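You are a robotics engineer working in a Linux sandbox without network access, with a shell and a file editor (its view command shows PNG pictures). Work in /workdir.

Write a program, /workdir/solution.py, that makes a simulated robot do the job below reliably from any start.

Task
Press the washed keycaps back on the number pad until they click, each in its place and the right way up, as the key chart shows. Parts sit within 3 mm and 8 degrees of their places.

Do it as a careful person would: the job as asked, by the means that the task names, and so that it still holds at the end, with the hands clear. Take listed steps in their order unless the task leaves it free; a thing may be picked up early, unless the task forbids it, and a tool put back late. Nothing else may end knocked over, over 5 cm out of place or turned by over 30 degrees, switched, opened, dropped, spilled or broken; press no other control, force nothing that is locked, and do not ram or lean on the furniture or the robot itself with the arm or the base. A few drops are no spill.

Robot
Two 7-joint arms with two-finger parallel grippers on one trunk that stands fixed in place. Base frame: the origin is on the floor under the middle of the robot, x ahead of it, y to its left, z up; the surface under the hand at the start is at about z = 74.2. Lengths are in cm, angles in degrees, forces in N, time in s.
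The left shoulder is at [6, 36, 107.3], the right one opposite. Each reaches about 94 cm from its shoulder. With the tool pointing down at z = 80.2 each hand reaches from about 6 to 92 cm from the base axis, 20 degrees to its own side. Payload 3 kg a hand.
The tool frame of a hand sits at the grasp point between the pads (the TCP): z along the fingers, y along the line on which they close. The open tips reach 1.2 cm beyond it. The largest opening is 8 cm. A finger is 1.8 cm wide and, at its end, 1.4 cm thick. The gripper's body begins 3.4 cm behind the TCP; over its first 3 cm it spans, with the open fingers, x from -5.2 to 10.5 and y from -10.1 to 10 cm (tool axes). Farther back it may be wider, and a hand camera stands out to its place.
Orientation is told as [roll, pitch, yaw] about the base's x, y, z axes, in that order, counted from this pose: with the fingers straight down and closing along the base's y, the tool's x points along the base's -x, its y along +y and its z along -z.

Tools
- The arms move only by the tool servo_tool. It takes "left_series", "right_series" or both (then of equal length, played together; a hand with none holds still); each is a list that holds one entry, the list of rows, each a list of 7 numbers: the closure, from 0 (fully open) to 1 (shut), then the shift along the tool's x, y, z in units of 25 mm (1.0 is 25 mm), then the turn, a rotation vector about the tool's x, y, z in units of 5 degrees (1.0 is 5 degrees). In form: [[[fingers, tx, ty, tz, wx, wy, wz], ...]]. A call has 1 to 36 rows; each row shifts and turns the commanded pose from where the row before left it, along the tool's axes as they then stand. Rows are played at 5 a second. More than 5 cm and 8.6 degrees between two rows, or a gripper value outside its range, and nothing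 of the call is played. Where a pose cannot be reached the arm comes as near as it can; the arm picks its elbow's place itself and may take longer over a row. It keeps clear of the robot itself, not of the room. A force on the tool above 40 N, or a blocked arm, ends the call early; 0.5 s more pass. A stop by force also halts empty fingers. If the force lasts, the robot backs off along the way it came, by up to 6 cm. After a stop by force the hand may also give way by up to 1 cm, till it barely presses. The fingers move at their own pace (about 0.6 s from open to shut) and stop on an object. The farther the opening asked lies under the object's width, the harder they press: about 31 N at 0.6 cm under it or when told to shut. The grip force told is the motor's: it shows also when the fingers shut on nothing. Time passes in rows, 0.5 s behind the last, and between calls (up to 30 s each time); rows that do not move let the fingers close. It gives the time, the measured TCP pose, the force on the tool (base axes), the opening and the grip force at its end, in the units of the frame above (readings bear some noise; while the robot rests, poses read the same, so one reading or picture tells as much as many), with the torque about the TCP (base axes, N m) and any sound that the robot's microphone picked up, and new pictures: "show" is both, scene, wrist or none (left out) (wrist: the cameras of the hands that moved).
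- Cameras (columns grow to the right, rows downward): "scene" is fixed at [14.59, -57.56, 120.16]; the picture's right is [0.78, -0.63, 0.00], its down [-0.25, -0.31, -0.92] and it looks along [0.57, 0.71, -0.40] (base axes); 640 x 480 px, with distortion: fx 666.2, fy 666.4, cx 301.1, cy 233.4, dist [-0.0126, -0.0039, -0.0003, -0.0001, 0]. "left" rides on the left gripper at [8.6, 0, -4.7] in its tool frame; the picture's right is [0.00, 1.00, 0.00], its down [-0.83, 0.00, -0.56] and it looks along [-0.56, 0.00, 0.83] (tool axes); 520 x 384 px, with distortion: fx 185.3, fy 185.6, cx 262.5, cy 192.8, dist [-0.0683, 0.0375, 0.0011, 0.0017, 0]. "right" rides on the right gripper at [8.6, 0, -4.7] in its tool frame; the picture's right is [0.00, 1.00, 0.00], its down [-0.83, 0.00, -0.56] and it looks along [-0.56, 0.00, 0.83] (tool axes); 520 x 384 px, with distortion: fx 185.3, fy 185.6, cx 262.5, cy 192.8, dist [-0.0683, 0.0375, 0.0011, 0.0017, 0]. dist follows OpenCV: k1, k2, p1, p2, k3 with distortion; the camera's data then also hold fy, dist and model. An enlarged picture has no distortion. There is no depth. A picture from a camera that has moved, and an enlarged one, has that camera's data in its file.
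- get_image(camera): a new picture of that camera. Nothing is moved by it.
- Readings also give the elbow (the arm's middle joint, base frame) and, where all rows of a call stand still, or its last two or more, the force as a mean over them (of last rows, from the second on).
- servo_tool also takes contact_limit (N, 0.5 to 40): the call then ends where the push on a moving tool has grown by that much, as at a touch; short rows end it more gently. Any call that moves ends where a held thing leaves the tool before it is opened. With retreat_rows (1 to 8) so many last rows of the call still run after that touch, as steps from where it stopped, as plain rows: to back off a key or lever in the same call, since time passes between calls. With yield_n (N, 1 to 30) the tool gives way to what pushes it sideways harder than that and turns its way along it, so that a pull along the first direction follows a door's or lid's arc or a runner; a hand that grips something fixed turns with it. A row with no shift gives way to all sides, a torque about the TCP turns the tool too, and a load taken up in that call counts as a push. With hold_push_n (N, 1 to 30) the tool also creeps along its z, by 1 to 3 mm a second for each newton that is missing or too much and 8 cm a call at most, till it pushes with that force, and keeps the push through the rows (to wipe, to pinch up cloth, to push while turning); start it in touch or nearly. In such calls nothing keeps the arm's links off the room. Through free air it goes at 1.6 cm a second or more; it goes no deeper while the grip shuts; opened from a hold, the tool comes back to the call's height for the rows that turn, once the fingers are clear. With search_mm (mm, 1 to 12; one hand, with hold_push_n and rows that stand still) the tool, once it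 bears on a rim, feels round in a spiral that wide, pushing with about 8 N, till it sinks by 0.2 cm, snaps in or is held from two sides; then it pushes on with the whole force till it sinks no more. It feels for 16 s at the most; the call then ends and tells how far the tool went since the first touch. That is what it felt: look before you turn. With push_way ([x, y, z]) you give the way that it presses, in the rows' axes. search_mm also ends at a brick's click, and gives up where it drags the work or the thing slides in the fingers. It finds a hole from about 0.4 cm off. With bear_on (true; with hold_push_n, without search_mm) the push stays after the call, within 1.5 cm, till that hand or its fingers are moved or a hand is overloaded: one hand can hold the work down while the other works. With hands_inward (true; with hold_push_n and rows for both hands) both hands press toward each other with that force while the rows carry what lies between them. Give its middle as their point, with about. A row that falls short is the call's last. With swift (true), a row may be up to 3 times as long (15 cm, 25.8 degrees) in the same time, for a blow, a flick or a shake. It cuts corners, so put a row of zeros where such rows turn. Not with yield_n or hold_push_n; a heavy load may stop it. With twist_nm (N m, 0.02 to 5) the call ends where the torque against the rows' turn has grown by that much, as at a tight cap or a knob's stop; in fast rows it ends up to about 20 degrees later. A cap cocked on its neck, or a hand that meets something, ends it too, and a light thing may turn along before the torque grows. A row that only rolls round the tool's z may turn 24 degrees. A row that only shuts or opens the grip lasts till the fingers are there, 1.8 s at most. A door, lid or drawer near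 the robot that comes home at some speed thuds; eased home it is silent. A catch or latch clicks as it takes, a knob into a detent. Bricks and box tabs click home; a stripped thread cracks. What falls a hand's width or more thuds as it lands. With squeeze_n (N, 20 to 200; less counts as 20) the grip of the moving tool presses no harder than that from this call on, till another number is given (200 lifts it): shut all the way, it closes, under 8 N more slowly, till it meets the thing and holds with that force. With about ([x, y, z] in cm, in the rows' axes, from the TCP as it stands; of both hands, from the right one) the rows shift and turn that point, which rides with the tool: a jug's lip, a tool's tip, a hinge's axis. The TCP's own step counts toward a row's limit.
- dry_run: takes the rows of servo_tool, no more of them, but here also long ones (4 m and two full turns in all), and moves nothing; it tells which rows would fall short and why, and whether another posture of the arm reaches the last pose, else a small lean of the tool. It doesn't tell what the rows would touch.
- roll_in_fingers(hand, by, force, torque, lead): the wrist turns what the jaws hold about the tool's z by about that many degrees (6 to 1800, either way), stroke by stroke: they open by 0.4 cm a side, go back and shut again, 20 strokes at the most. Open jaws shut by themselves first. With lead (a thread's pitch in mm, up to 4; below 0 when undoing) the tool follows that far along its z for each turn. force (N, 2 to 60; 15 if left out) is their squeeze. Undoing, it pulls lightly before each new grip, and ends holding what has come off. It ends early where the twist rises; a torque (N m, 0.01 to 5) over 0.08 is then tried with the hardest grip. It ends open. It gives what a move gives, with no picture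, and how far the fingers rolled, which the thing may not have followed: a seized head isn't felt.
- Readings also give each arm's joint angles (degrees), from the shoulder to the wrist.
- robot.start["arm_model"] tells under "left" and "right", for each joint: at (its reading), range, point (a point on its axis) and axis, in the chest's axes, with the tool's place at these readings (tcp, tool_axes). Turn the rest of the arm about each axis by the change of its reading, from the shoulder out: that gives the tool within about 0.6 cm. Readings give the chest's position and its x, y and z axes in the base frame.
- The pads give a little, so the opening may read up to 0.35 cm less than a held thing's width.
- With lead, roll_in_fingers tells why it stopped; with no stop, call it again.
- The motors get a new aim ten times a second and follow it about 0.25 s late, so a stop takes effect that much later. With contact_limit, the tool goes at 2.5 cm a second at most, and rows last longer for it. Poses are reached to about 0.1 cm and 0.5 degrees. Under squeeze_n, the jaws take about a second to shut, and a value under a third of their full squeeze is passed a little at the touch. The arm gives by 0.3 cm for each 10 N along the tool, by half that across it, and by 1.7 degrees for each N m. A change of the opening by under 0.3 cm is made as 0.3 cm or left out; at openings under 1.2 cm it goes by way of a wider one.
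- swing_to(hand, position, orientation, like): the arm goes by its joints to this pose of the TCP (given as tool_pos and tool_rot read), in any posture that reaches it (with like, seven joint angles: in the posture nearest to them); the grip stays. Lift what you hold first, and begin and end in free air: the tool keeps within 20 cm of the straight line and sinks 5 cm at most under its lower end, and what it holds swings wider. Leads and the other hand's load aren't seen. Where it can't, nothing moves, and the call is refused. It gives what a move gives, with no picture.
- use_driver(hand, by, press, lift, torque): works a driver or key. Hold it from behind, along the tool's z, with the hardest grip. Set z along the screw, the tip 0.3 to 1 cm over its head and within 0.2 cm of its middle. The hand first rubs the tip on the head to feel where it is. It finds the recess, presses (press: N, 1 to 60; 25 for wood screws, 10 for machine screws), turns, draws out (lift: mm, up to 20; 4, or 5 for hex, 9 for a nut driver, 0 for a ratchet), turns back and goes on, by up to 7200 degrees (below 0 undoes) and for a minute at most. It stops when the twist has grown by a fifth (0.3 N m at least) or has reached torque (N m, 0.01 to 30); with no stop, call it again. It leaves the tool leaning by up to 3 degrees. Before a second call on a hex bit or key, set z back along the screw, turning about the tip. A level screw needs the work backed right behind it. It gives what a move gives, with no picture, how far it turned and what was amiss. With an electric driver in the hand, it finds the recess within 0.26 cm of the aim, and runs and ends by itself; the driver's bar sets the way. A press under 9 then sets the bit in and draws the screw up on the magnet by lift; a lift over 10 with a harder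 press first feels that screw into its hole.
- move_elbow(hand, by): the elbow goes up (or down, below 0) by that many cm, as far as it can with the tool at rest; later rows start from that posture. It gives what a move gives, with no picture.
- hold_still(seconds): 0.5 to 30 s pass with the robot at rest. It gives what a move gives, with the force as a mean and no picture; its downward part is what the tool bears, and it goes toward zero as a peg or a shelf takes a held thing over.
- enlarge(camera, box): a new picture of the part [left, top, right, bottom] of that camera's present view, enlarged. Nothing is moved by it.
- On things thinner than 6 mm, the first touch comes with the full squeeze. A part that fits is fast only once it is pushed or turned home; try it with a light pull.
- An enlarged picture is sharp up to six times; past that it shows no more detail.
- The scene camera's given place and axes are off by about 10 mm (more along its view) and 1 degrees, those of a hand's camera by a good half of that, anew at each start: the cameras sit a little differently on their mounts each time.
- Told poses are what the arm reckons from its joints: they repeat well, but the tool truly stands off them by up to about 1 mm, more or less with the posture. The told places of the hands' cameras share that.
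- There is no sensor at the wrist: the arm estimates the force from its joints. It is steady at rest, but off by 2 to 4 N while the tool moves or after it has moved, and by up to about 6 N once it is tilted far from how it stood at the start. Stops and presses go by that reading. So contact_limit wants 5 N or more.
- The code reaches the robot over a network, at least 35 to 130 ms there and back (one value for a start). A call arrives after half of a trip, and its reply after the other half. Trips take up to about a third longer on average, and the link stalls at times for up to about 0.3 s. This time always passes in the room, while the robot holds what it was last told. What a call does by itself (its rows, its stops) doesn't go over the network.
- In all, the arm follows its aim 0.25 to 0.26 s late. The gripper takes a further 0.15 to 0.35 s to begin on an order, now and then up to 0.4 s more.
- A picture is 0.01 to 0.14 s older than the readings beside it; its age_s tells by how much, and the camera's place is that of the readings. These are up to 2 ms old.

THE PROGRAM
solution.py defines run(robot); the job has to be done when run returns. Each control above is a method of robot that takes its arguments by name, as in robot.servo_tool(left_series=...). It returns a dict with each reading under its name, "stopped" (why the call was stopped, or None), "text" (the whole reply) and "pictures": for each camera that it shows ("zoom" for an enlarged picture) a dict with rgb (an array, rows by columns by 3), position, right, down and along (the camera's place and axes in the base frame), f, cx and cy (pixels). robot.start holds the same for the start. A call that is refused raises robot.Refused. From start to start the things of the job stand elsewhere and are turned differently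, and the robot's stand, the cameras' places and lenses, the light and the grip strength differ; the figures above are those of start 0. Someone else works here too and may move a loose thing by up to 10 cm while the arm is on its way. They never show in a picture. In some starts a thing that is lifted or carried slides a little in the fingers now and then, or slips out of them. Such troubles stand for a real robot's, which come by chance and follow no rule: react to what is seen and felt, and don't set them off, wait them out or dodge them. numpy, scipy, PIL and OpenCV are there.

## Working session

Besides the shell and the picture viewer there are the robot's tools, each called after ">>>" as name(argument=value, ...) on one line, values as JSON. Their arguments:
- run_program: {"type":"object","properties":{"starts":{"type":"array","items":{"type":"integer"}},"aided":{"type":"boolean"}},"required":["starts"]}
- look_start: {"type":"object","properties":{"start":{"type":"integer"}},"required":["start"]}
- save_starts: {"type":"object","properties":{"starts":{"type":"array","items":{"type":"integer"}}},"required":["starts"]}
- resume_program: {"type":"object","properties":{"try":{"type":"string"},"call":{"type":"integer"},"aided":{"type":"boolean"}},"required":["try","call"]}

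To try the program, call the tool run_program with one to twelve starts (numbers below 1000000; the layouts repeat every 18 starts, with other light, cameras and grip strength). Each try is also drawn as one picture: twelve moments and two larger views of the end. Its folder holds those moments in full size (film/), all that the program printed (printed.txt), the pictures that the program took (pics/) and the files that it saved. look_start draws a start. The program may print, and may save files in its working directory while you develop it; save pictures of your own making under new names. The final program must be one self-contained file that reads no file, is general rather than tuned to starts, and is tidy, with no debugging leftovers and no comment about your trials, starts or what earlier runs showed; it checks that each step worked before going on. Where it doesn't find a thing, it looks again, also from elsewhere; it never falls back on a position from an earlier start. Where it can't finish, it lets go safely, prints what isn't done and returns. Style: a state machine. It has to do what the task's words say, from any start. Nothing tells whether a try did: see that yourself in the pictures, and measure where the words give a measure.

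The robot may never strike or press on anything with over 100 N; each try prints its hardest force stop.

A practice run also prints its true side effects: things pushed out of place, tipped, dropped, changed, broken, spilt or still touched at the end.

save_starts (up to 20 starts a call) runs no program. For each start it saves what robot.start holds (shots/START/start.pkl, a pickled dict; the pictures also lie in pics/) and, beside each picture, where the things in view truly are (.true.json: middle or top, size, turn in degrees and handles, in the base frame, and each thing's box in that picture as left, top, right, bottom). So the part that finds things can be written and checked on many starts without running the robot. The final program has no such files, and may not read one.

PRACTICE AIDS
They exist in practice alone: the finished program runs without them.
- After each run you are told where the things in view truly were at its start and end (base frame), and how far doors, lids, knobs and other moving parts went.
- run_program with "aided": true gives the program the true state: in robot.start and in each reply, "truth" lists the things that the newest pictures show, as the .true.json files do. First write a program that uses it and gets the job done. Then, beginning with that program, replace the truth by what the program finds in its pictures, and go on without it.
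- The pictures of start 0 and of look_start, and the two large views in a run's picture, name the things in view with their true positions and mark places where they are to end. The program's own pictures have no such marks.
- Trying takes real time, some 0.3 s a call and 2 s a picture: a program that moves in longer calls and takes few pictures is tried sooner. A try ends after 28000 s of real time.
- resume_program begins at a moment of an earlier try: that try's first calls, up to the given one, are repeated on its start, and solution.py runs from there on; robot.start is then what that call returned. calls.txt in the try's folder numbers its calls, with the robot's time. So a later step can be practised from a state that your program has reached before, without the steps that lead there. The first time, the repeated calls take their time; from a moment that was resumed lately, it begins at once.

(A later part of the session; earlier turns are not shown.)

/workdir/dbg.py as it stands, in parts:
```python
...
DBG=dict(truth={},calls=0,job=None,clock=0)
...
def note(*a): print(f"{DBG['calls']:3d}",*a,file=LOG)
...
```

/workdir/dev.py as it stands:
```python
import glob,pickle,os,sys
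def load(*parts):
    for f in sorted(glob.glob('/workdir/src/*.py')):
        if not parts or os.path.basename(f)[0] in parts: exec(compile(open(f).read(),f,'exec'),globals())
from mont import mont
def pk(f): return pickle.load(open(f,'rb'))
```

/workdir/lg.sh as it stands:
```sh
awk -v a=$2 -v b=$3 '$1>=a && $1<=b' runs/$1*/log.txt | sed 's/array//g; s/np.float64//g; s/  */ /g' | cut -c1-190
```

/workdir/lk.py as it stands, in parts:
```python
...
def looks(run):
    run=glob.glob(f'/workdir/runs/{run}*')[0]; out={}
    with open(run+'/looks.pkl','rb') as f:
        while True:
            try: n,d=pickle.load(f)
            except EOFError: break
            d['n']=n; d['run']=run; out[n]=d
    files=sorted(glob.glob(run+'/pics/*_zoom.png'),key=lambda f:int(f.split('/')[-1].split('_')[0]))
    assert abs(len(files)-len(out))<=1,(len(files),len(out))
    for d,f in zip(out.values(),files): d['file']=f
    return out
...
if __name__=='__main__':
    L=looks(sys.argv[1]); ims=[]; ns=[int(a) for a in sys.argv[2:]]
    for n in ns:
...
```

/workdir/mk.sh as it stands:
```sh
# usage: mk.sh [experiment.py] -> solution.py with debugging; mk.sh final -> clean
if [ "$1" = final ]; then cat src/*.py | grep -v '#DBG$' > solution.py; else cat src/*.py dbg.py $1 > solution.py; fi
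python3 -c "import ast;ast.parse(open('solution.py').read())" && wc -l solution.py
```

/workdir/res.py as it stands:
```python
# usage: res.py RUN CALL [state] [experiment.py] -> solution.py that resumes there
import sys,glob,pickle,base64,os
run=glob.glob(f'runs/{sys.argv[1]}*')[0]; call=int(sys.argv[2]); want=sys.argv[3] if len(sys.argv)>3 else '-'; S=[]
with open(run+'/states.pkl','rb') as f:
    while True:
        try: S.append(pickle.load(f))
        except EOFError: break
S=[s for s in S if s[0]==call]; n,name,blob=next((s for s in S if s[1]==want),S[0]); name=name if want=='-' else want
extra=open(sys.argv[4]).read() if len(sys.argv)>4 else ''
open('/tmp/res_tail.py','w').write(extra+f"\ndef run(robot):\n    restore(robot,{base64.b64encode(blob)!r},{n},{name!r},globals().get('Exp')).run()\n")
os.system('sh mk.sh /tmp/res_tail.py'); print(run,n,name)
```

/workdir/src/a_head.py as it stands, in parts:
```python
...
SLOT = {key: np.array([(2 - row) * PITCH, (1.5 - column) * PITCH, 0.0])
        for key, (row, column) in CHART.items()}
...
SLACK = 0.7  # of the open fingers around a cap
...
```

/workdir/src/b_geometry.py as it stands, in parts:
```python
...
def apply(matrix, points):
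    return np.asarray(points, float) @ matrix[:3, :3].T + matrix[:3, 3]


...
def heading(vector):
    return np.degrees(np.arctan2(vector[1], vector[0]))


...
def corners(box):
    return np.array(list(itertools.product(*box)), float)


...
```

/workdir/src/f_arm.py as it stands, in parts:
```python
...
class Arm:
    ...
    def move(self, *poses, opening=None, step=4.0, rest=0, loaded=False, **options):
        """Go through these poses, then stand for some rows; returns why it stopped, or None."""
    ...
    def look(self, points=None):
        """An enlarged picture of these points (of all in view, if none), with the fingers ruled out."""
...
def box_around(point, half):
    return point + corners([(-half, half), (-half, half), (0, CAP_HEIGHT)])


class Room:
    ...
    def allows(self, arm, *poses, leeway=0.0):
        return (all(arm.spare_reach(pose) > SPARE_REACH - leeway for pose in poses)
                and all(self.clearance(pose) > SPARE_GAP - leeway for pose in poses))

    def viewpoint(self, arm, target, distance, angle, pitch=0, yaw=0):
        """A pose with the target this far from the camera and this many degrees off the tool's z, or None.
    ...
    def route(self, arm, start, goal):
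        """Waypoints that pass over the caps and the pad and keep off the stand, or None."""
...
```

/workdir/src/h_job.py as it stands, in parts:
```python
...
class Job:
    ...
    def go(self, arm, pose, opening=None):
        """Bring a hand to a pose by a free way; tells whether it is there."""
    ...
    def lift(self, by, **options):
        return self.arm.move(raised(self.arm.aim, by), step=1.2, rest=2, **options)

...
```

```bash
cd /workdir && cat > sm.sh <<'E'
# short summary of a run: the states and what went wrong
for d in runs/$1*; do echo "#### $d"; grep -E "LIE|heard|  go |no way|DROP|> regard|> finish|> survey|missing|mount|read None|hold .*False|!!|> (flip|turn|recover|rescue)" $d/log.txt | grep -v "push" | sed 's/array//g; s/np.float64//g; s/  */ /g' | cut -c1-150 | awk '!/LIE (0.99|1.0) \[ ?-?0.0/' ; done
E
sh sm.sh 016_start5 | head -50; sh sm.sh 016_start9;  sh lg.sh 016_start9 72 112
```

```text
#### runs/016_start5
 24 mount right 9 1.0 (([-0.01, -0.07, -0.65, 0.6 , 0.11, 0.23]), ([ 72.89, 8.05, 76.28]), (-0.1013213843207423))
 45 mount left 9 1.0 (([-0.74, 0.83, -0.24, 0.01, -0.03, 0.26]), ([ 72.9 , 8.05, 76.23]), (-0.1619131679306298))
 47 > survey None t=63
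 72 missing [] spots []
178 > regard six t=246
181 go left [72.99 7.09 80.99 -0.12 0.15 -0.04] [ 0.03 0.02 0.02 0.02 -0.05 0.24] stopped in row 6 (left hand): the held thing left the tool; the comm
181 DROPPED [73.02 7.11 81.01 -0.1 0.1 0.2 ] stopped in row 6 (left hand): the held thing left the tool; the commanded pose is now the measured one
184 > survey six t=252
210 read None [ 58.57 -38.7 74.21] 
210 missing ['six'] spots [([ 58.57, -38.7 , 74.21])]
276 > regard minus t=409
276 no way left [76.72 5.24 80.85 -0.08 0.14 89.78] [62.9 8.08 78.71 -0.08 0.14 89.78]
276 no way left [76.72 5.24 80.85 -0.08 0.14 89.78] [62.9 8.08 78.71 -0.08 0.14 89.78]
276 no way left [76.72 5.24 80.85 -0.08 0.14 89.78] [62.9 8.08 78.71 -0.08 0.14 89.78]
276 no way left [76.72 5.24 80.85 -0.08 0.14 89.78] [62.9 8.08 78.71 -0.08 0.14 89.78]
276 no way left [76.72 5.24 80.85 -0.08 0.14 89.78] [62.89 6.08 78.71 -0.08 0.14 89.78]
276 no way left [76.72 5.24 80.85 -0.08 0.14 89.78] [62.89 6.08 78.71 -0.08 0.14 89.78]
276 no way left [76.72 5.24 80.85 -0.08 0.14 89.78] [62.89 6.08 78.71 -0.08 0.14 89.78]
276 no way left [76.72 5.24 80.85 -0.08 0.14 89.78] [62.89 6.08 78.71 -0.08 0.14 89.78]
280 > regard minus t=413
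280 no way left [ 76.72 5.24 80.88 0.08 0.2 90.09] [ 62.9 8.08 78.71 0.08 0.2 90.09]
280 no way left [ 76.72 5.24 80.88 0.08 0.2 90.09] [ 62.9 8.08 78.71 0.08 0.2 90.09]
280 no way left [ 76.72 5.24 80.88 0.08 0.2 90.09] [ 62.9 8.08 78.71 0.08 0.2 90.09]
280 no way left [ 76.72 5.24 80.88 0.08 0.2 90.09] [ 62.9 8.08 78.71 0.08 0.2 90.09]
280 no way left [ 76.72 5.24 80.88 0.08 0.2 90.09] [ 62.89 6.08 78.71 0.08 0.2 90.09]
280 no way left [ 76.72 5.24 80.88 0.08 0.2 90.09] [ 62.89 6.08 78.71 0.08 0.2 90.09]
280 no way left [ 76.72 5.24 80.88 0.08 0.2 90.09] [ 62.89 6.08 78.71 0.08 0.2 90.09]
280 no way left [ 76.72 5.24 80.88 0.08 0.2 90.09] [ 62.89 6.08 78.71 0.08 0.2 90.09]
280 no way left [ 76.72 5.24 80.88 0.08 0.2 90.09] [ 62.9 10.07 78.71 0.08 0.2 90.09]
280 no way left [ 76.72 5.24 80.88 0.08 0.2 90.09] [ 62.9 10.07 78.71 0.08 0.2 90.09]
280 no way left [ 76.72 5.24 80.88 0.08 0.2 90.09] [ 62.9 10.07 78.71 0.08 0.2 90.09]
280 no way left [ 76.72 5.24 80.88 0.08 0.2 90.09] [ 62.9 10.07 78.71 0.08 0.2 90.09]
280 no way left [ 76.72 5.24 80.88 0.08 0.2 90.09] [70.87 -1.95 78.71 0.08 0.2 90.09]
280 no way left [ 76.72 5.24 80.88 0.08 0.2 90.09] [70.87 -1.95 78.71 0.08 0.2 90.09]
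280 no way left [ 76.72 5.24 80.88 0.08 0.2 90.09] [70.87 -1.95 78.71 0.08 0.2 90.09]
280 no way left [ 76.72 5.24 80.88 0.08 0.2 90.09] [70.87 -1.95 78.71 0.08 0.2 90.09]
280 no way left [ 76.72 5.24 80.88 0.08 0.2 90.09] [ 62.89 4.08 78.71 0.08 0.2 90.09]
280 no way left [ 76.72 5.24 80.88 0.08 0.2 90.09] [ 62.89 4.08 78.71 0.08 0.2 90.09]
280 no way left [ 76.72 5.24 80.88 0.08 0.2 90.09] [ 62.89 4.08 78.71 0.08 0.2 90.09]
280 no way left [ 76.72 5.24 80.88 0.08 0.2 90.09] [ 62.89 4.08 78.71 0.08 0.2 90.09]
286 > regard minus t=420
286 no way left [ 76.74 5.26 78.73 0.02 0.05 90.09] [ 62.9 8.08 78.71 0.02 0.05 90.09]
286 no way left [ 76.74 5.26 78.73 0.02 0.05 90.09] [ 62.9 8.08 78.71 0.02 0.05 90.09]
286 no way left [ 76.74 5.26 78.73 0.02 0.05 90.09] [ 62.9 8.08 78.71 0.02 0.05 90.09]
286 no way left [ 76.74 5.26 78.73 0.02 0.05 90.09] [ 62.9 8.08 78.71 0.02 0.05 90.09]
286 no way left [ 76.74 5.26 78.73 0.02 0.05 90.09] [ 62.89 6.08 78.71 0.02 0.05 90.09]
286 no way left [ 76.74 5.26 78.73 0.02 0.05 90.09] [ 62.89 6.08 78.71 0.02 0.05 90.09]
286 no way left [ 76.74 5.26 78.73 0.02 0.05 90.09] [ 62.89 6.08 78.71 0.02 0.05 90.09]
286 no way left [ 76.74 5.26 78.73 0.02 0.05 90.09] [ 62.89 6.08 78.71 0.02 0.05 90.09]
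#### runs/016_start9
 25 mount left 9 1.0 (([ 0.41, 0.81, 0.65, -0.44, -0.44, -0.08]), ([67.88, -2.05, 76.35]), (-0.04716433585349765))
 46 mount right 9 1.0 (([-0.02, -0.44, 0.16, -0.04, 0.23, -0.49]), ([67.89, -1.98, 76.28]), (0.050905489734066244))
 48 > survey None t=66
 74 missing [] spots []
110 LIE 0.54 [ 0.99 0.81 0.01 8.79 17.31 -2.86]
110 > finish point t=149
 72 read seven [57.69 -4.63 74.26] ('err', ([-0.11, -0. , 0.02]), (-0.3), 0, 0)
 73 read point [ 60.82 -22.33 74.26] ('err', ([-0.05, 0. , -0.04]), (-0.1), 0, 0)
 74 read enter [ 66.93 -30.84 74.26] ('err', ([-0.06, -0.01, 0.11]), (0.3), 0, 0)
 74 missing [] spots []
 74 > choose None t=90
 74 == zero right [ 0. 0. 1.48 0. 0. 0. ] False
 74 > approach zero t=90
 76 read zero [ 68.14 -17.88 74.22] ('err', ([ 0.03, 0.01, 0.04]), (-0.2), 0, 0)
 76 > grasp zero t=98
 78 down None [ 0.02 0.01 0.02 0.1 0.1 0.08]
 80 grip 3.66 3.66 None
 81 hold 0.99 (([-0.01, 0.02, 0.03, -0.27, 0.08, 0.07]), ([-0. , -0.04, 1.47, 0.37, 0.02, 0.01]))
 81 > carry zero t=105
 83 kept 1.0 0.02
 83 pad 137 [-0.01 0.02 0. 0. 0.08 -0.03]
 83 > align zero t=111
 85 kept 1.0 0.022
 85 pad 92 [-0.01 0.02 0.01 -0.01 -0. -0.01]
 85 MISS 0.3 [-0.01 -0.01 0.02 -0.06 0.2 -0.21]
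 85 > release zero t=114
 87 > inspect zero t=118
 88 pad 190 [ 0.03 -0.06 0. -0.01 0. 0.03]
 88 LIE 1.0 [ 0.01 0.02 -0.05 -0.06 0.14 -0.11]
 88 > press zero t=118
 91 push 0.7 [-2.8 -2.1 8.5] [ 0. 0.] [ 0.02 0.05 -0.33 0.71 0.22 0.17] ['heard: click'] None
 92 push 1.05 [-2.8 -1.6 13.7] [-0.11 -0.08] [ 0.03 0.02 -0.4 1.21 0.12 0.17] [] None
 93 push 1.4 [-2.9 -1.6 17.9] [-0.22 -0.15] [ 0. -0.02 -0.49 1.51 -0.08 0.17] ['heard: snap'] None
 94 > choose zero t=126
 94 == point right [ 0. 0. 1.48 0. 0. 90. ] False
 94 > approach point t=126
 96 read point [ 61.15 -22.4 74.16] ('err', ([-0.08, 0. , 0.04]), (-0.3), 1, 0)
 96 > grasp point t=130
 98 down None [-0.02 0. 0.02 -0.1 0.1 0.27]
100 grip 1.74 1.74 None
101 hold 0.98 (([-0.04, 0.01, 0.06, 0. , -1.09, -0.08]), ([ 0.05, 0. , 1.44, 0.99, 0.1 , 89.86]))
101 > carry point t=138
103 kept 0.99 0.012
103 pad 217 [-0.02 0.01 -0.01 -0.08 -0.14 0.04]
103 > align point t=140
105 kept 0.98 0.012
105 pad 395 [-0.02 -0.02 0.01 -0.01 -0.02 0.05]
105 MISS 0.3 [ 0.08 -0.01 0.04 -0.1 0.19 0.12]
107 kept 0.99 0.013
107 pad 387 [-0.01 -0.01 0.01 -0.01 -0.02 0.02]
107 MISS 0.3 [-0. -0.01 -0. -0.09 0.21 0.1 ]
107 > release point t=146
109 > inspect point t=149
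110 pad 496 [ 0.02 0.04 -0.01 -0.03 -0.08 -0.03]
110 LIE 0.54 [ 0.99 0.81 0.01 8.79 17.31 -2.86]
110 > finish point t=149
```

```bash
cd /workdir && sh lg.sh 016_start5 168 184; sh lg.sh 016_start5 266 430 | grep -v "no way" | grep -vE "> (carry|align|release|inspect|press|choose|approach|grasp)|push| pad " | head -90; python3 lk.py 016_start9 107 110; cp v/a.png v/b.png; python3 lk.py 016_start5 276 278 428; python3 -c "
import cv2,numpy as np
a=cv2.imread('v/b.png');b=cv2.imread('v/a.png');cv2.imwrite('v/a.png',np.vstack([a,b]))"
```

```text
168 push 1.75 [-2.6 1.2 21.9] [-0.36 0.09] [-0.03 0.02 -0.5 -1.86 -0.43 -0.15] ['heard: snap'] None
169 > choose three t=228
169 == six left [ 0. 0. 1.48 0. 0. 0. ] False
169 > approach six t=228
171 read six [ 56.17 -12.55 74.1 ] ('err', ([ 0.08, -0.03, 0.01]), (-0.4), 0, 0)
171 > grasp six t=233
173 down None [-0.04 0.02 0.03 0.1 0. -0.04]
175 grip 1.74 1.74 None
176 hold 0.98 (([-0.02, -0.02, 0.09, 0.91, -0.14, -0.24]), ([ 0.06, -0. , 1.42, -0.91, 0.14, 0.2 ]))
176 > carry six t=240
178 kept 0.31 0.018
178 > regard six t=246
180 hold 0.29 (([-0.01, -0.01, -0.14, -0.82, 0.02, 0.09]), ([ 0.07, -0.02, 1.56, -0.09, 0.12, 0.11]))
180 > carry six t=247
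181 go left [72.99 7.09 80.99 -0.12 0.15 -0.04] [ 0.03 0.02 0.02 0.02 -0.05 0.24] stopped in row 6 (left hand): the held thing left the tool; the commanded pose is now the measured one
181 > dropped six t=249
181 DROPPED [73.02 7.11 81.01 -0.1 0.1 0.2 ] stopped in row 6 (left hand): the held thing left the tool; the commanded pose is now the measured one
184 > survey six t=252
268 read minus [ 70.53 16.42 74.21] ('err', ([ 0.01, 0.02, 0.02]), (-0.6), 0, 0)
270 down None [ 0.02 0. 0.08 -0.3 0.1 -0.29]
272 grip 1.74 1.74 None
273 hold 0.97 (([-0.01, -0.08, 0.14, -0.07, -0.24, -0.45]), ([ 0.01, 0.06, 1.38, -0.06, 0.03, 90.15]))
276 kept 0.99 0.053
276 > regard minus t=409
278 hold 0.99 (([-0. , 0.01, -0.01, -0.01, -0.12, -0.15]), ([ 0.02, 0.05, 1.39, 0.06, 0.01, 90.3 ]))
280 kept 0.99 0.052
280 > regard minus t=413
282 hold 0.99 (([ 0. , -0.01, 0. , 0. , 0.02, 0.01]), ([ 0.02, 0.06, 1.38, 0.04, 0.01, 90.29]))
284 kept 0.99 0.048
286 kept 0.99 0.053
286 > regard minus t=420
288 hold 0.99 (([ 0. , -0. , -0. , -0. , -0.03, -0.04]), ([ 0.02, 0.06, 1.38, 0.06, 0.01, 90.34]))
290 kept 0.99 0.049
292 kept 0.99 0.05
292 > regard minus t=427
294 hold 0.99 (([-0. , 0. , -0. , -0.04, 0. , 0.04]), ([ 0.02, 0.06, 1.39, 0.06, -0.03, 90.29]))
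296 kept 0.99 0.044
298 kept 0.99 0.051
298 > regard minus t=435
300 hold 0.99 (([-0. , 0. , -0. , 0.07, 0.03, 0. ]), ([ 0.02, 0.06, 1.39, 0.03, 0.04, 90.29]))
302 kept 0.99 0.046
304 kept 0.99 0.051
304 > regard minus t=442
306 hold 0.99 (([ 0. , -0.01, 0. , -0.04, -0.01, -0.02]), ([ 0.02, 0.07, 1.39, 0.04, 0. , 90.31]))
308 kept 0.99 0.052
308 > regard minus t=446
310 hold 0.99 (([ 0. , -0. , -0. , -0.03, -0. , 0.01]), ([ 0.02, 0.07, 1.39, 0.04, -0.03, 90.3 ]))
312 kept 0.99 0.052
312 > regard minus t=451
314 hold 0.99 (([-0. , 0.01, -0.01, 0.1 , 0.03, 0.02]), ([ 0.02, 0.07, 1.39, 0.01, 0.07, 90.28]))
316 kept 0.99 0.052
316 > regard minus t=455
318 hold 0.99 (([ 0. , 0. , -0. , 0.03, -0.03, -0. ]), ([ 0.02, 0.07, 1.39, 0.05, 0.11, 90.28]))
320 kept 0.99 0.048
322 kept 0.99 0.053
322 > regard minus t=462
324 hold 0.99 (([-0. , -0. , -0. , -0.04, 0.01, -0. ]), ([ 0.02, 0.07, 1.4 , 0.04, 0.07, 90.29]))
326 kept 0.99 0.054
326 > regard minus t=466
328 hold 0.99 (([ 0. , -0. , -0. , -0.09, 0. , 0.01]), ([ 0.02, 0.07, 1.4 , 0.03, -0.02, 90.28]))
330 kept 0.99 0.048
332 kept 0.99 0.053
332 > regard minus t=474
334 hold 0.99 (([ 0. , -0. , -0. , 0.06, -0.01, -0.01]), ([ 0.02, 0.07, 1.4 , 0.04, 0.04, 90.29]))
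336 kept 0.99 0.048
338 kept 0.99 0.055
338 > regard minus t=481
340 hold 0.99 (([ 0. , -0. , -0. , 0.05, 0. , 0.02]), ([ 0.02, 0.07, 1.4 , 0.04, 0.09, 90.27]))
342 kept 0.99 0.054
342 > regard minus t=486
344 hold 0.99 (([-0. , -0. , -0. , -0.15, -0.01, -0.01]), ([ 0.02, 0.07, 1.4 , 0.05, -0.06, 90.28]))
344 > set_down minus t=488
350 read minus [ 62.9 8.08 74.21] ('err', ([ 0.04, -0.02, 0.03]), (-0.3), 0, 0)
350 == slash left [ 0. 0. 1.48 0. 0. 90. ] False
352 read slash [ 74.73 21.04 74.18] ('err', ([-0.03, 0.05, 0.02]), (0.1), 0, 0)
354 down None [ 0. -0. 0.05 0.1 0.2 -0.06]
356 grip 1.74 1.74 None
357 hold 0.95 (([-0.02, -0. , 0.04, -0.02, 0.15, 0.24]), ([ 0.02, 0.01, 1.49, -0.05, 0.18, 89.7 ]))
359 kept 0.99 0.021
361 kept 0.99 0.021
361 MISS 0.3 [-0.02 -0.04 0.06 -0.26 -0.09 0.06]
364 LIE 1.0 [-0. -0.02 0.01 0.38 0.52 0.1 ]
371 == one right [ -0. 0. 1.66 0. 30. 180. ] [70.87 -1.95]
374 read one [84.5 -6.72 74.17] ('err', ([ 0.03, 0.06, 0.05]), (-0.4), 0, 0)
376 down None [ 0. -0.03 0.04 -0.3 -0. -0.37]
378 grip 1.68 1.68 None
379 hold 0.98 (([ 0.03, -0.02, 0.05, 0.24, 0.67, -0.17]), ([ -0.03, 0. , 1.64, -0.13, 30.67, 179.94]))
379 > set_down one t=553
384 read one [70.87 -1.95 74.21] ('err', ([-0.03, 0.03, 0.08]), (-0.1), 0, 0)
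384 == one left [ 0. 0. 1.48 0. 0. 0. ] False
387 read one [70.87 -1.97 74.28] ('err', ([-0.04, 0.05, 0.02]), (-0.2), 0, 0)
389 down None [ 0.03 -0.04 0.05 -0.2 -0.2 -0.11]
391 grip 1.74 1.74 None
392 hold 0.95 (([-0.01, -0.02, 0.07, 0.93, -0.45, -0.63]), ([ 0.06, 0. , 1.46, -1.12, 0.26, 0.52]))
394 kept 0.96 0.023
396 kept 0.97 0.027
396 MISS 1.01 [-0.06 0.02 0.02 0.09 0.23 0.12]
398 kept 0.97 0.025
398 MISS 1.01 [-0.05 -0.07 0.01 0.11 0.23 0.12]
400 kept 0.97 0.024
400 MISS 1.01 [-0.03 -0. -0. 0.12 0.23 0.12]
403 LIE 1.0 [-0.01 -0. -0.02 0.25 -0. 0.24]
410 == five left [ 0. 0. 1.48 0. 0. 90. ] False
412 read five [ 69.96 25.87 74.19] ('err', ([ 0.02, 0.06, 0.02]), (-0.1), 0, 0)
414 down None [-0.02 -0.03 0.04 -0. -0.1 0.06]
416 grip 1.74 1.74 None
417 hold 0.99 (([-0.01, -0.1 , 0.08, -0.07, 0.62, -0.31]), ([ 0.01, 0.06, 1.4 , -0.62, -0.17, 90.38]))
419 kept 0.98 0.034
```

View /workdir/v/a.png

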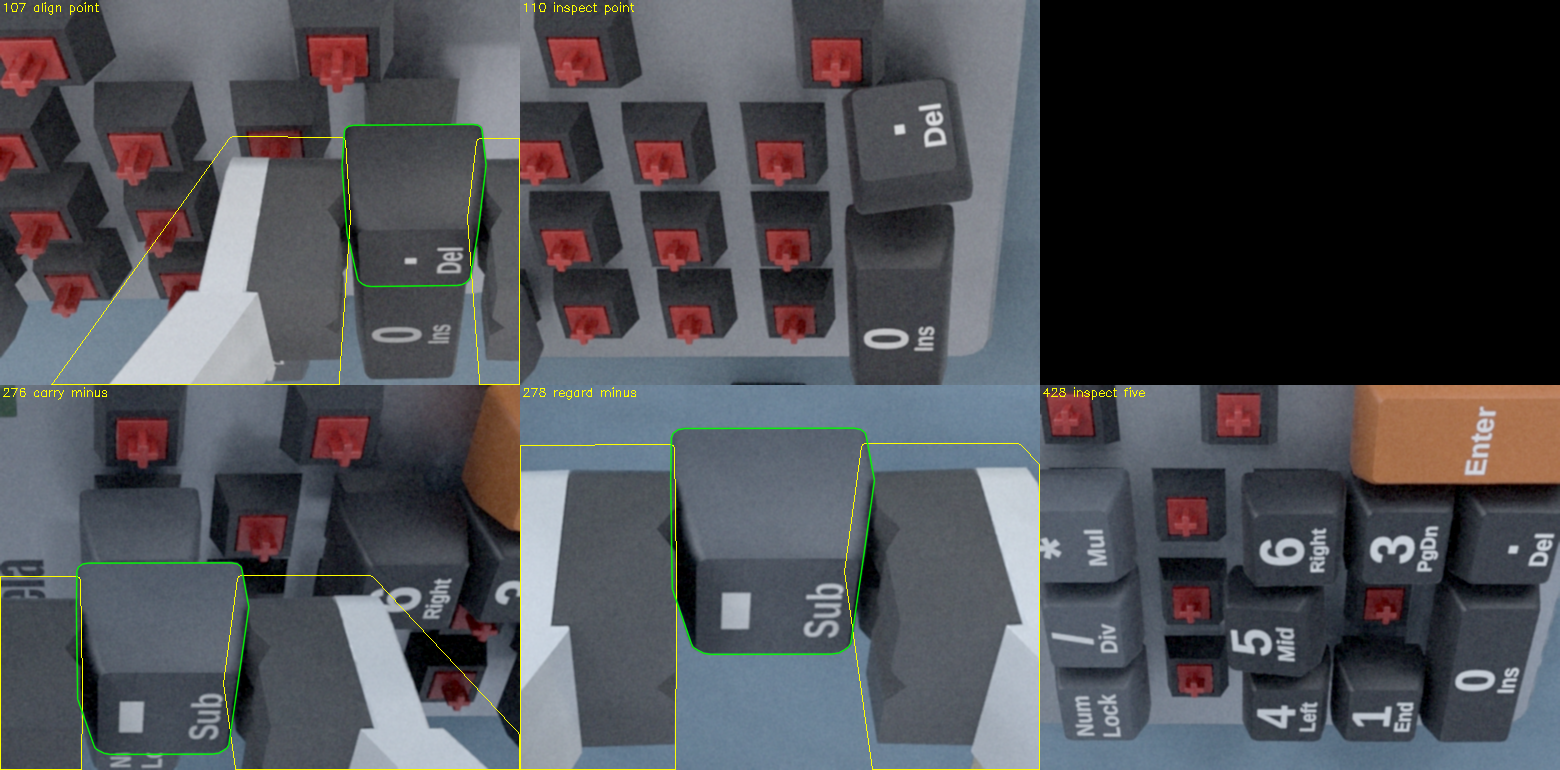

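```bash
cd /workdir && cat > x1.py <<'E'
class Exp(Job):
    def run(self):
        key,arm=self.plan[:2]
        box=apply(arm.pad,SLOT[key]+corners([(-1.5,1.5),(-1.5,1.5),(0,1.3)]))
        def shot(t):
            arm.look(box); note(t,arm.pose,arm.opening,arm.force,arm.readings[arm.side+'_gripper_force'])
        shot('before')
        arm.move(opening=arm.opening + SLACK, rest=4); shot('open')
        arm.move(rest=4); shot('wait')
        for by in (.5,.7,3.6):
            self.lift(by); shot('lift')
E
python3 res.py 016_start9 107 release x1.py
```

```text
1429 solution.py
runs/016_start9 107 release
```

>>> resume_program(try="016_start9", call=107, aided=true)

```text
start 9: the program ran to its end; ended at 153 s after 11 calls; force stops 0; side effects: none; picture: runs/018_start9/film.png
truly, at the start (base frame, cm): slash keycap middle [67.1, 6.3, 74.8], turned 179.0 degrees; star keycap middle [67.9, 15.9, 74.8], turned 5.0 degrees; minus keycap middle [59.0, 15.1, 74.8], turned -177.0 degrees; seven keycap middle [58.0, -4.3, 74.8], turned 3.0 degrees; eight keycap middle [80.2, 4.1, 74.8], turned -111.0 degrees; nine keycap middle [83.8, -32.6, 74.8], turned 136.0 degrees; plus keycap middle [51.1, 6.9, 74.6], turned -172.0 degrees; four keycap middle [64.6, 27.7, 74.8], turned 26.0 degrees; five keycap middle [59.7, 21.8, 74.8], turned 164.0 degrees; six keycap middle [73.1, -29.9, 74.8], turned 11.0 degrees; one keycap middle [75.4, -17.0, 74.8], turned 125.0 degrees; two keycap middle [73.0, 31.6, 74.8], turned 104.0 degrees; three keycap middle [53.9, -24.0, 74.8], turned -153.0 degrees; enter keycap middle [67.3, -31.0, 74.8], turned 105.0 degrees; zero keycap middle [68.1, -17.8, 74.8], turned -93.0 degrees; point keycap middle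 [61.2, -22.4, 74.8], turned 111.0 degrees
truly, at the end (base frame, cm): slash keycap middle [67.1, 6.3, 74.8], turned 179.0 degrees; star keycap middle [67.9, 15.9, 74.8], turned 5.0 degrees; minus keycap middle [59.0, 15.1, 74.8], turned -177.0 degrees; seven keycap middle [58.0, -4.3, 74.8], turned 3.0 degrees; eight keycap middle [80.2, 4.1, 74.8], turned -111.0 degrees; nine keycap middle [83.8, -32.6, 74.8], turned 136.0 degrees; plus keycap middle [51.1, 6.9, 74.6], turned -172.0 degrees; four keycap middle [64.6, 27.7, 74.8], turned 26.0 degrees; five keycap middle [59.7, 21.8, 74.8], turned 164.0 degrees; six keycap middle [73.1, -29.9, 74.8], turned 11.0 degrees; one keycap middle [75.4, -17.0, 74.8], turned 125.0 degrees; two keycap middle [73.0, 31.6, 74.8], turned 104.0 degrees; three keycap middle [53.9, -24.0, 74.8], turned -153.0 degrees; enter keycap middle [67.3, -31.0, 74.8], turned 105.0 degrees; zero keycap middle [64.1, -0.1, 76.8], turned 90.0 degrees; point keycap middle [64.0, -3.8, 76.7], turned 102.0 degrees
```

```bash
cd /workdir && cat runs/018*/log.txt; python3 lk.py 018 108 110 112 114 116 118
```

```text
108 before [64.1  -2.96 78.05  1.1   0.3  90.1 ] 1.74 [ 0.7  0.8  1. ] 30.5
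110 open [64.09 -2.96 78.05  0.6   0.2  90.1 ] 2.43 [ 0.8  1.1  1. ] 0.2
112 wait [64.09 -2.96 78.05  0.6   0.2  90.1 ] 2.43 [ 0.8  1.1  1. ] 0.0
114 lift [64.1  -3.   78.54  0.6   0.2  90.1 ] 2.43 [-0.3  0.9 -0.8] 0.1
116 lift [64.1  -3.03 79.22  0.6   0.2  90.1 ] 2.43 [ 0.7  0.3 -1.2] 0.1
118 lift [64.09 -2.96 82.8   0.6   0.2  90.1 ] 2.43 [ 1.3  0.4 -1.8] 0.0
```

View /workdir/v/a.png

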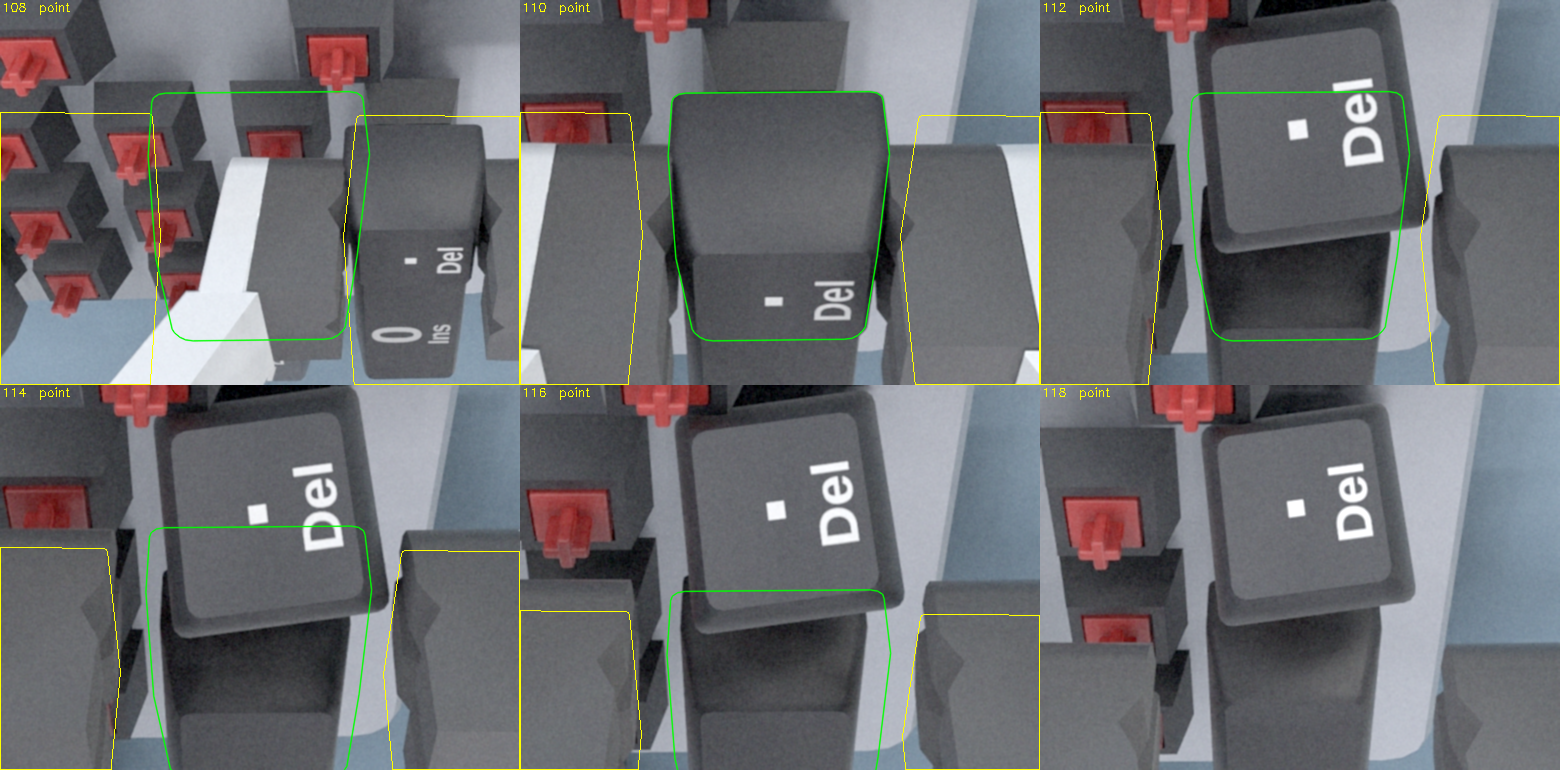

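```bash
cd /workdir && cat > ins2.py <<'E'
from lk import *
L=looks('016_start9')
for n in (96,101,103,105,107,110):
    d=L[n]; print(n,d['names'][:2],d['truth']['point'], d['truth']['zero']['centre'])
    if d['held'] is not None: print('   est',apply(d['tool']@d['held'],[0,0,.6]),'slot',apply(d['pad'],SLOT['point']))
print(L[110]['truth'].keys())
E
python3 ins2.py; ls shots/9 shots/9/pics; head -c 900 shots/9/pics/*left.true.json
```

```text
96 ['read_at', 'approach'] {'name': 'point keycap', 'centre': [61.2, -22.4, 74.8], 'size': [1.8, 1.8, 1.2], 'yaw': 111.0, 'tilt': 0, 'foot_top_z': [74.2, 75.4]} [64.1, -0.1, 76.8]
101 ['measure_hold', 'grasp'] {'name': 'point keycap', 'centre': [61.1, -22.4, 77.8], 'size': [1.8, 1.8, 1.2], 'yaw': 111.0, 'tilt': 1, 'foot_top_z': [77.2, 78.5]} [64.1, -0.1, 76.8]
   est [ 61.14 -22.37  77.79] slot [64.09 -2.95 76.3 ]
103 ['look_at_slot', 'carry'] {'name': 'point keycap', 'centre': [64.1, -2.9, 80.1], 'size': [1.8, 1.8, 1.2], 'yaw': 90.0, 'tilt': 0, 'foot_top_z': [79.5, 80.7]} [64.1, -0.1, 76.8]
   est [64.1  -2.93 80.12] slot [64.09 -2.95 76.3 ]
105 ['look_at_slot', 'align'] {'name': 'point keycap', 'centre': [64.2, -3.0, 77.2], 'size': [1.8, 1.8, 1.2], 'yaw': 90.0, 'tilt': 1, 'foot_top_z': [76.6, 77.8]} [64.1, -0.1, 76.8]
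   est [64.14 -2.98 77.22] slot [64.08 -2.94 76.28]
107 ['look_at_slot', 'align'] {'name': 'point keycap', 'centre': [64.1, -3.0, 77.2], 'size': [1.8, 1.8, 1.2], 'yaw': 90.0, 'tilt': 1, 'foot_top_z': [76.5, 77.8]} [64.1, -0.1, 76.8]
   est [64.05 -2.99 77.19] slot [64.06 -2.97 76.28]
110 ['look_at_slot', 'inspect'] {'name': 'point keycap', 'centre': [64.0, -3.8, 76.7], 'size': [1.8, 1.8, 1.2], 'yaw': 102.0, 'tilt': 53, 'foot_top_z': [75.6, 77.9]} [64.1, -0.1, 76.8]
dict_keys(['slash', 'star', 'minus', 'seven', 'eight', 'nine', 'plus', 'four', 'five', 'six', 'one', 'two', 'three', 'enter', 'zero', 'point'])
shots/9:
pics
start.pkl

shots/9/pics:
000_left.json
000_left.png
000_left.true.json
000_right.json
000_right.png
000_right.true.json
000_scene.json
000_scene.png
000_scene.true.json
{"time_s": 0.0, "things": [{"name": "slash keycap", "centre": [67.1, 6.3, 74.8], "size": [1.8, 1.8, 1.2], "yaw": 179.0, "tilt": 0, "foot_top_z": [74.2, 75.4], "box": [218, 111, 230, 123]}, {"name": "star keycap", "centre": [67.9, 15.9, 74.8], "size": [1.8, 1.8, 1.2], "yaw": 5.0, "tilt": 0, "foot_top_z": [74.2, 75.4], "box": [272, 115, 283, 127]}, {"name": "minus keycap", "centre": [59.0, 15.1, 74.8], "size": [1.8, 1.8, 1.2], "yaw": -177.0, "tilt": 0, "foot_top_z": [74.2, 75.4], "box": [269, 55, 282, 69]}, {"name": "seven keycap", "centre": [58.0, -4.3, 74.8], "size": [1.8, 1.8, 1.2], "yaw": 3.0, "tilt": 0, "foot_top_z": [74.2, 75.4], "box": [139, 47, 157, 63]}, {"name": "eight keycap", "centre": [80.2, 4.1, 74.8], "size": [1.8, 1.8, 1.2], "yaw": -111.0, "tilt": 0, "foot_top_z": [74.2, 75.4], "box": [217, 175, 227, 186]}, {"name": "nine keycap", "centre": [83.8, -32.6, 74.8], "size": [1.8
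```

```bash
cd /workdir && sh lg.sh 016_start5 417 430 | grep -v "> "; python3 - <<'E'
from lk import *
L=looks('016_start5')
for n in sorted(L)[-7:]:
    d=L[n]; print(n,d['names'][:2],d['truth']['five']['centre'],d['truth']['five']['tilt'],d['truth']['four']['centre'])
    if d['held'] is not None: print('   est',apply(d['tool']@d['held'],[0,0,.6]),'slot',apply(d['pad'],SLOT['five']))
E
cat > x1.py <<'E'
class Exp(Job):
    def run(self):
        arm=self.arm; place=np.array([65.65,11.0,74.25]); self.room.spots=[]
        note('joints',arm.readings[arm.side+'_joint angles'])
        for dist,ang,pitch,yaw in ((12,20,0,0),(12,20,20,0),(12,20,20,-45),(11,40,0,-45),(12,30,30,45),(10.5,45,0,45)):
            pose=self.room.viewpoint(arm,place,dist,ang,pitch,yaw)
            note(pose,self.go(arm,pose,8))
            arm.look(box_around(place,1.3))
        note(DBG['truth']['minus'])
E
python3 res.py 016_start1 297 survey x1.py
```

```text
417 hold 0.99 (([-0.01, -0.1 , 0.08, -0.07, 0.62, -0.31]), ([ 0.01, 0.06, 1.4 , -0.62, -0.17, 90.38]))
419 kept 0.98 0.034
419 pad 1993 [ 0.02 -0.02 -0.05 0.07 -0.06 -0.01]
421 kept 0.98 0.024
421 pad 1441 [-0.02 0. 0. 0. -0.03 0. ]
421 MISS 1.09 [ 0.08 0.05 0.02 -0.29 0.09 -0.12]
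423 kept 0.98 0.022
423 pad 1422 [ 0.01 0.01 0.01 0.01 -0.01 -0.03]
423 MISS 1.09 [ 0.02 0.08 0. 0.2 0.3 0.4 ]
425 kept 0.98 0.026
425 pad 1430 [ 0.01 -0. 0. -0.01 -0.03 -0. ]
425 MISS 1.09 [ 0.02 0.04 0.04 0.11 0.23 -0.1 ]
428 pad 2610 [-0.01 -0.01 -0. -0.01 0.02 0.01]
428 LIE 0.99 [ 0.19 0.02 0.09 4.29 14.16 4.21]
412 ['read_at', 'approach'] [69.9, 25.9, 74.8] 0 [72.9, 10.9, 76.8]
417 ['measure_hold', 'grasp'] [69.9, 26.0, 77.8] 1 [72.9, 10.9, 76.8]
   est [ 69.88  26.01  77.79] slot [ 72.89   9.01  76.28]
419 ['look_at_slot', 'carry'] [72.9, 9.0, 80.1] 0 [72.9, 10.9, 76.8]
   est [ 72.86   8.94  80.13] slot [ 72.89   9.01  76.28]
421 ['look_at_slot', 'align'] [73.0, 9.1, 77.9] 0 [72.9, 10.9, 76.8]
   est [ 72.96   9.04  77.95] slot [ 72.91   8.98  76.24]
423 ['look_at_slot', 'align'] [72.9, 9.1, 77.9] 1 [72.9, 10.9, 76.8]
   est [ 72.91   9.07  77.94] slot [ 72.89   8.99  76.24]
425 ['look_at_slot', 'align'] [72.9, 9.1, 77.9] 0 [72.9, 10.9, 76.8]
   est [ 72.92   9.04  77.98] slot [ 72.9    9.    76.25]
428 ['look_at_slot', 'inspect'] [73.2, 8.9, 77.1] 15 [72.9, 10.9, 76.8]
1427 solution.py
runs/016_start1 297 survey
```

>>> resume_program(try="016_start1", call=297, aided=true)

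```text
start 1: the program ran to its end; ended at 428 s after 10 calls; force stops 0; side effects: none; picture: runs/019_start1/film.png
truly, at the start (base frame, cm): slash keycap middle [78.0, 9.1, 74.8], turned -71.0 degrees; star keycap middle [67.2, 23.4, 74.8], turned 30.0 degrees; minus keycap middle [72.7, 13.6, 74.8], turned -159.0 degrees; seven keycap middle [56.4, -2.1, 74.8], turned -32.0 degrees; eight keycap middle [77.5, 33.6, 74.8], turned -109.0 degrees; nine keycap middle [81.4, -30.2, 74.8], turned 174.0 degrees; plus keycap middle [50.4, 7.6, 74.6], turned -178.0 degrees; four keycap middle [73.4, 24.1, 74.8], turned 149.0 degrees; five keycap middle [63.4, 28.8, 74.8], turned -89.0 degrees; six keycap middle [59.2, -29.8, 74.8], turned -121.0 degrees; one keycap middle [67.7, -6.7, 74.8], turned 145.0 degrees; two keycap middle [55.3, 34.5, 74.8], turned -72.0 degrees; three keycap middle [56.8, -15.2, 74.8], turned -24.0 degrees; enter keycap middle [73.2, -18.8, 74.8], turned -83.0 degrees; zero keycap middle [65.3, -20.6, 74.8], turned -140.0 degrees; point keycap middle [77.4, -12.8, 74.8], turned -133.0 degrees
truly, at the end (base frame, cm):
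```

```bash
cd /workdir && cat runs/019*/log.txt; python3 - <<'E'
import re
s=open('lk.py').read()
s=s.replace("    assert abs(len(files)-len(out))<=1,(len(files),len(out))\n","    files=files[len(files)-len(out):] if len(files)>len(out) and min(out)>10 else files\n    assert abs(len(files)-len(out))<=1,(len(files),len(out))\n")
s=s.replace("ns=[int(a) for a in sys.argv[2:]]","ns=[int(a) for a in sys.argv[2:]] or sorted(L)[-12:]")
open('lk.py','w').write(s)
E
python3 lk.py 019
```

```text
297 joints [52.7, 39.7, -35.3, 86.7, 24.7, 61.6, -13.4]
298 [ 69.84   9.2   80.79   0.     0.   -22.73] True
300 [ 70.35   8.99  80.36   0.     5.   -22.73] True
302 [ 64.02   6.66  83.11  20.72  -2.07 -64.41] True
303 None False
305 [ 66.93  14.36  81.76 -20.88   7.29  15.39] True
306 None False
307 {'name': 'minus keycap', 'centre': [67.9, 13.0, 77.8], 'size': [1.8, 1.8, 1.2], 'yaw': 90.0, 'tilt': 0, 'foot_top_z': [77.2, 78.5]}
```

View /workdir/v/a.png

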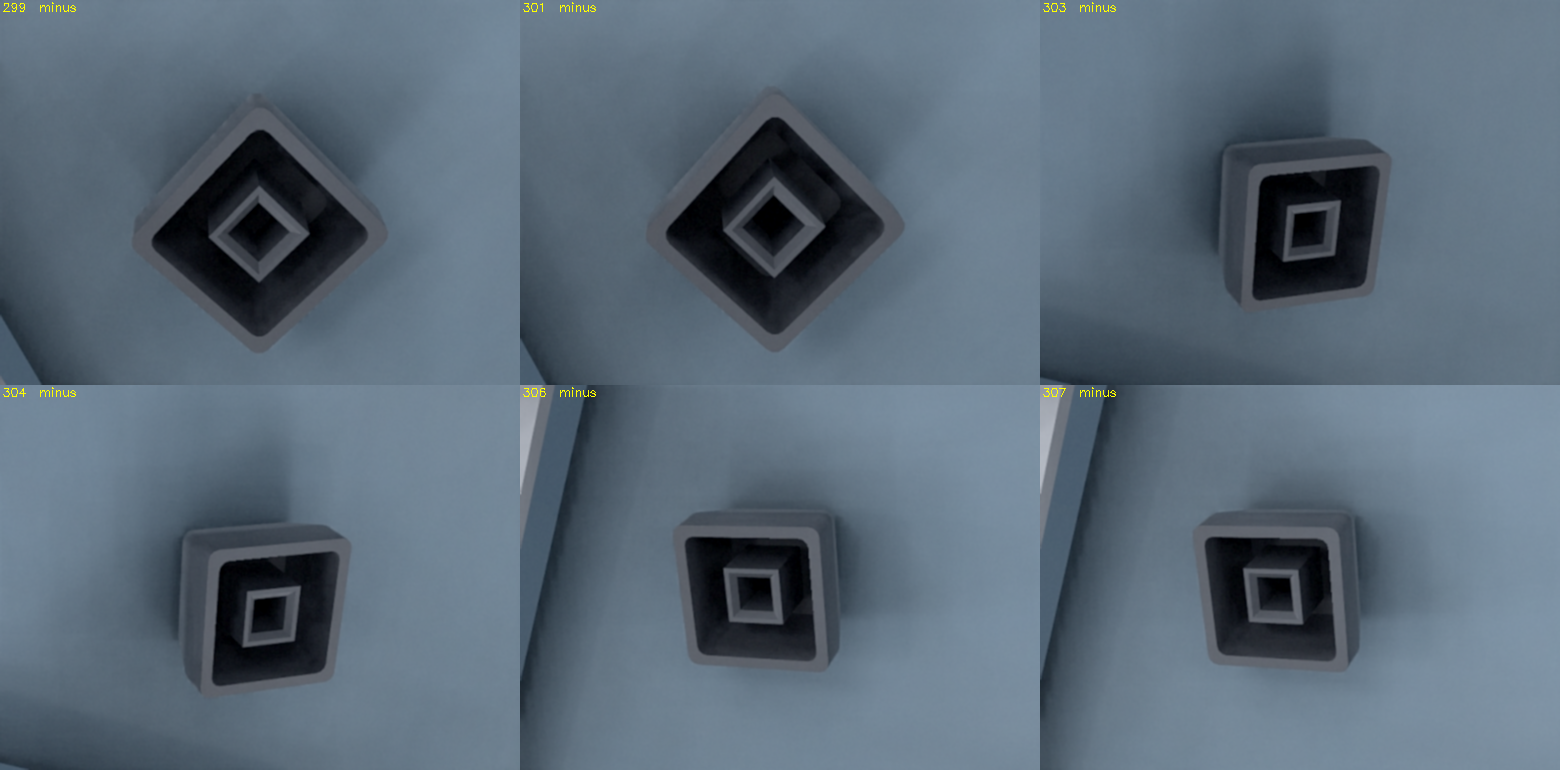

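```bash
cd /workdir && cat > x1.py <<'E'
class Exp(Job):
    def run(self):
        arm=self.arms[0]; r=arm.robot; self.arm=arm
        def J(t): note(t,arm.pose.round(0),arm.readings['left_joint angles'],arm.readings['left_elbow'],round(DBG['clock'],1))
        self.lift(12); J('up')
        arm.readings=r.move_elbow(hand='left',by=30); J('elbow'); print(arm.readings['text'][:900])
        p=np.array([60,15,92,0,0,0.]); arm.move(p,rest=2); J('moved')
        h=heading(p[:3]-arm.shoulder)
        arm.readings=r.swing_to(hand='left',position=p[:3].tolist(),orientation=p[3:].tolist(),like=[-h,20,0,110,0,55,p[5]-h]); J('swung'); print(arm.readings['text'][:900])
        arm.aim=arm.pose
        rng=np.random.default_rng(1)
        for k in range(30):
            while True:
                p=np.r_[rng.uniform(46,80),rng.uniform(-10,40),rng.choice([81,81,97]),0,0,rng.uniform(-180,100)]
                if k%6==5: p=np.array([56,48,98,0,0,0.])
                if self.room.allows(arm,p) and self.room.route(arm,arm.aim,p): break
            self.go(arm,p); J('go')
            if k%10==9:
                arm.readings=r.move_elbow(hand='left',by=30); J('  elbow')
E
python3 res.py 016_start2 271 grasp x1.py
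```

```text
1437 solution.py
runs/016_start2 271 grasp
```

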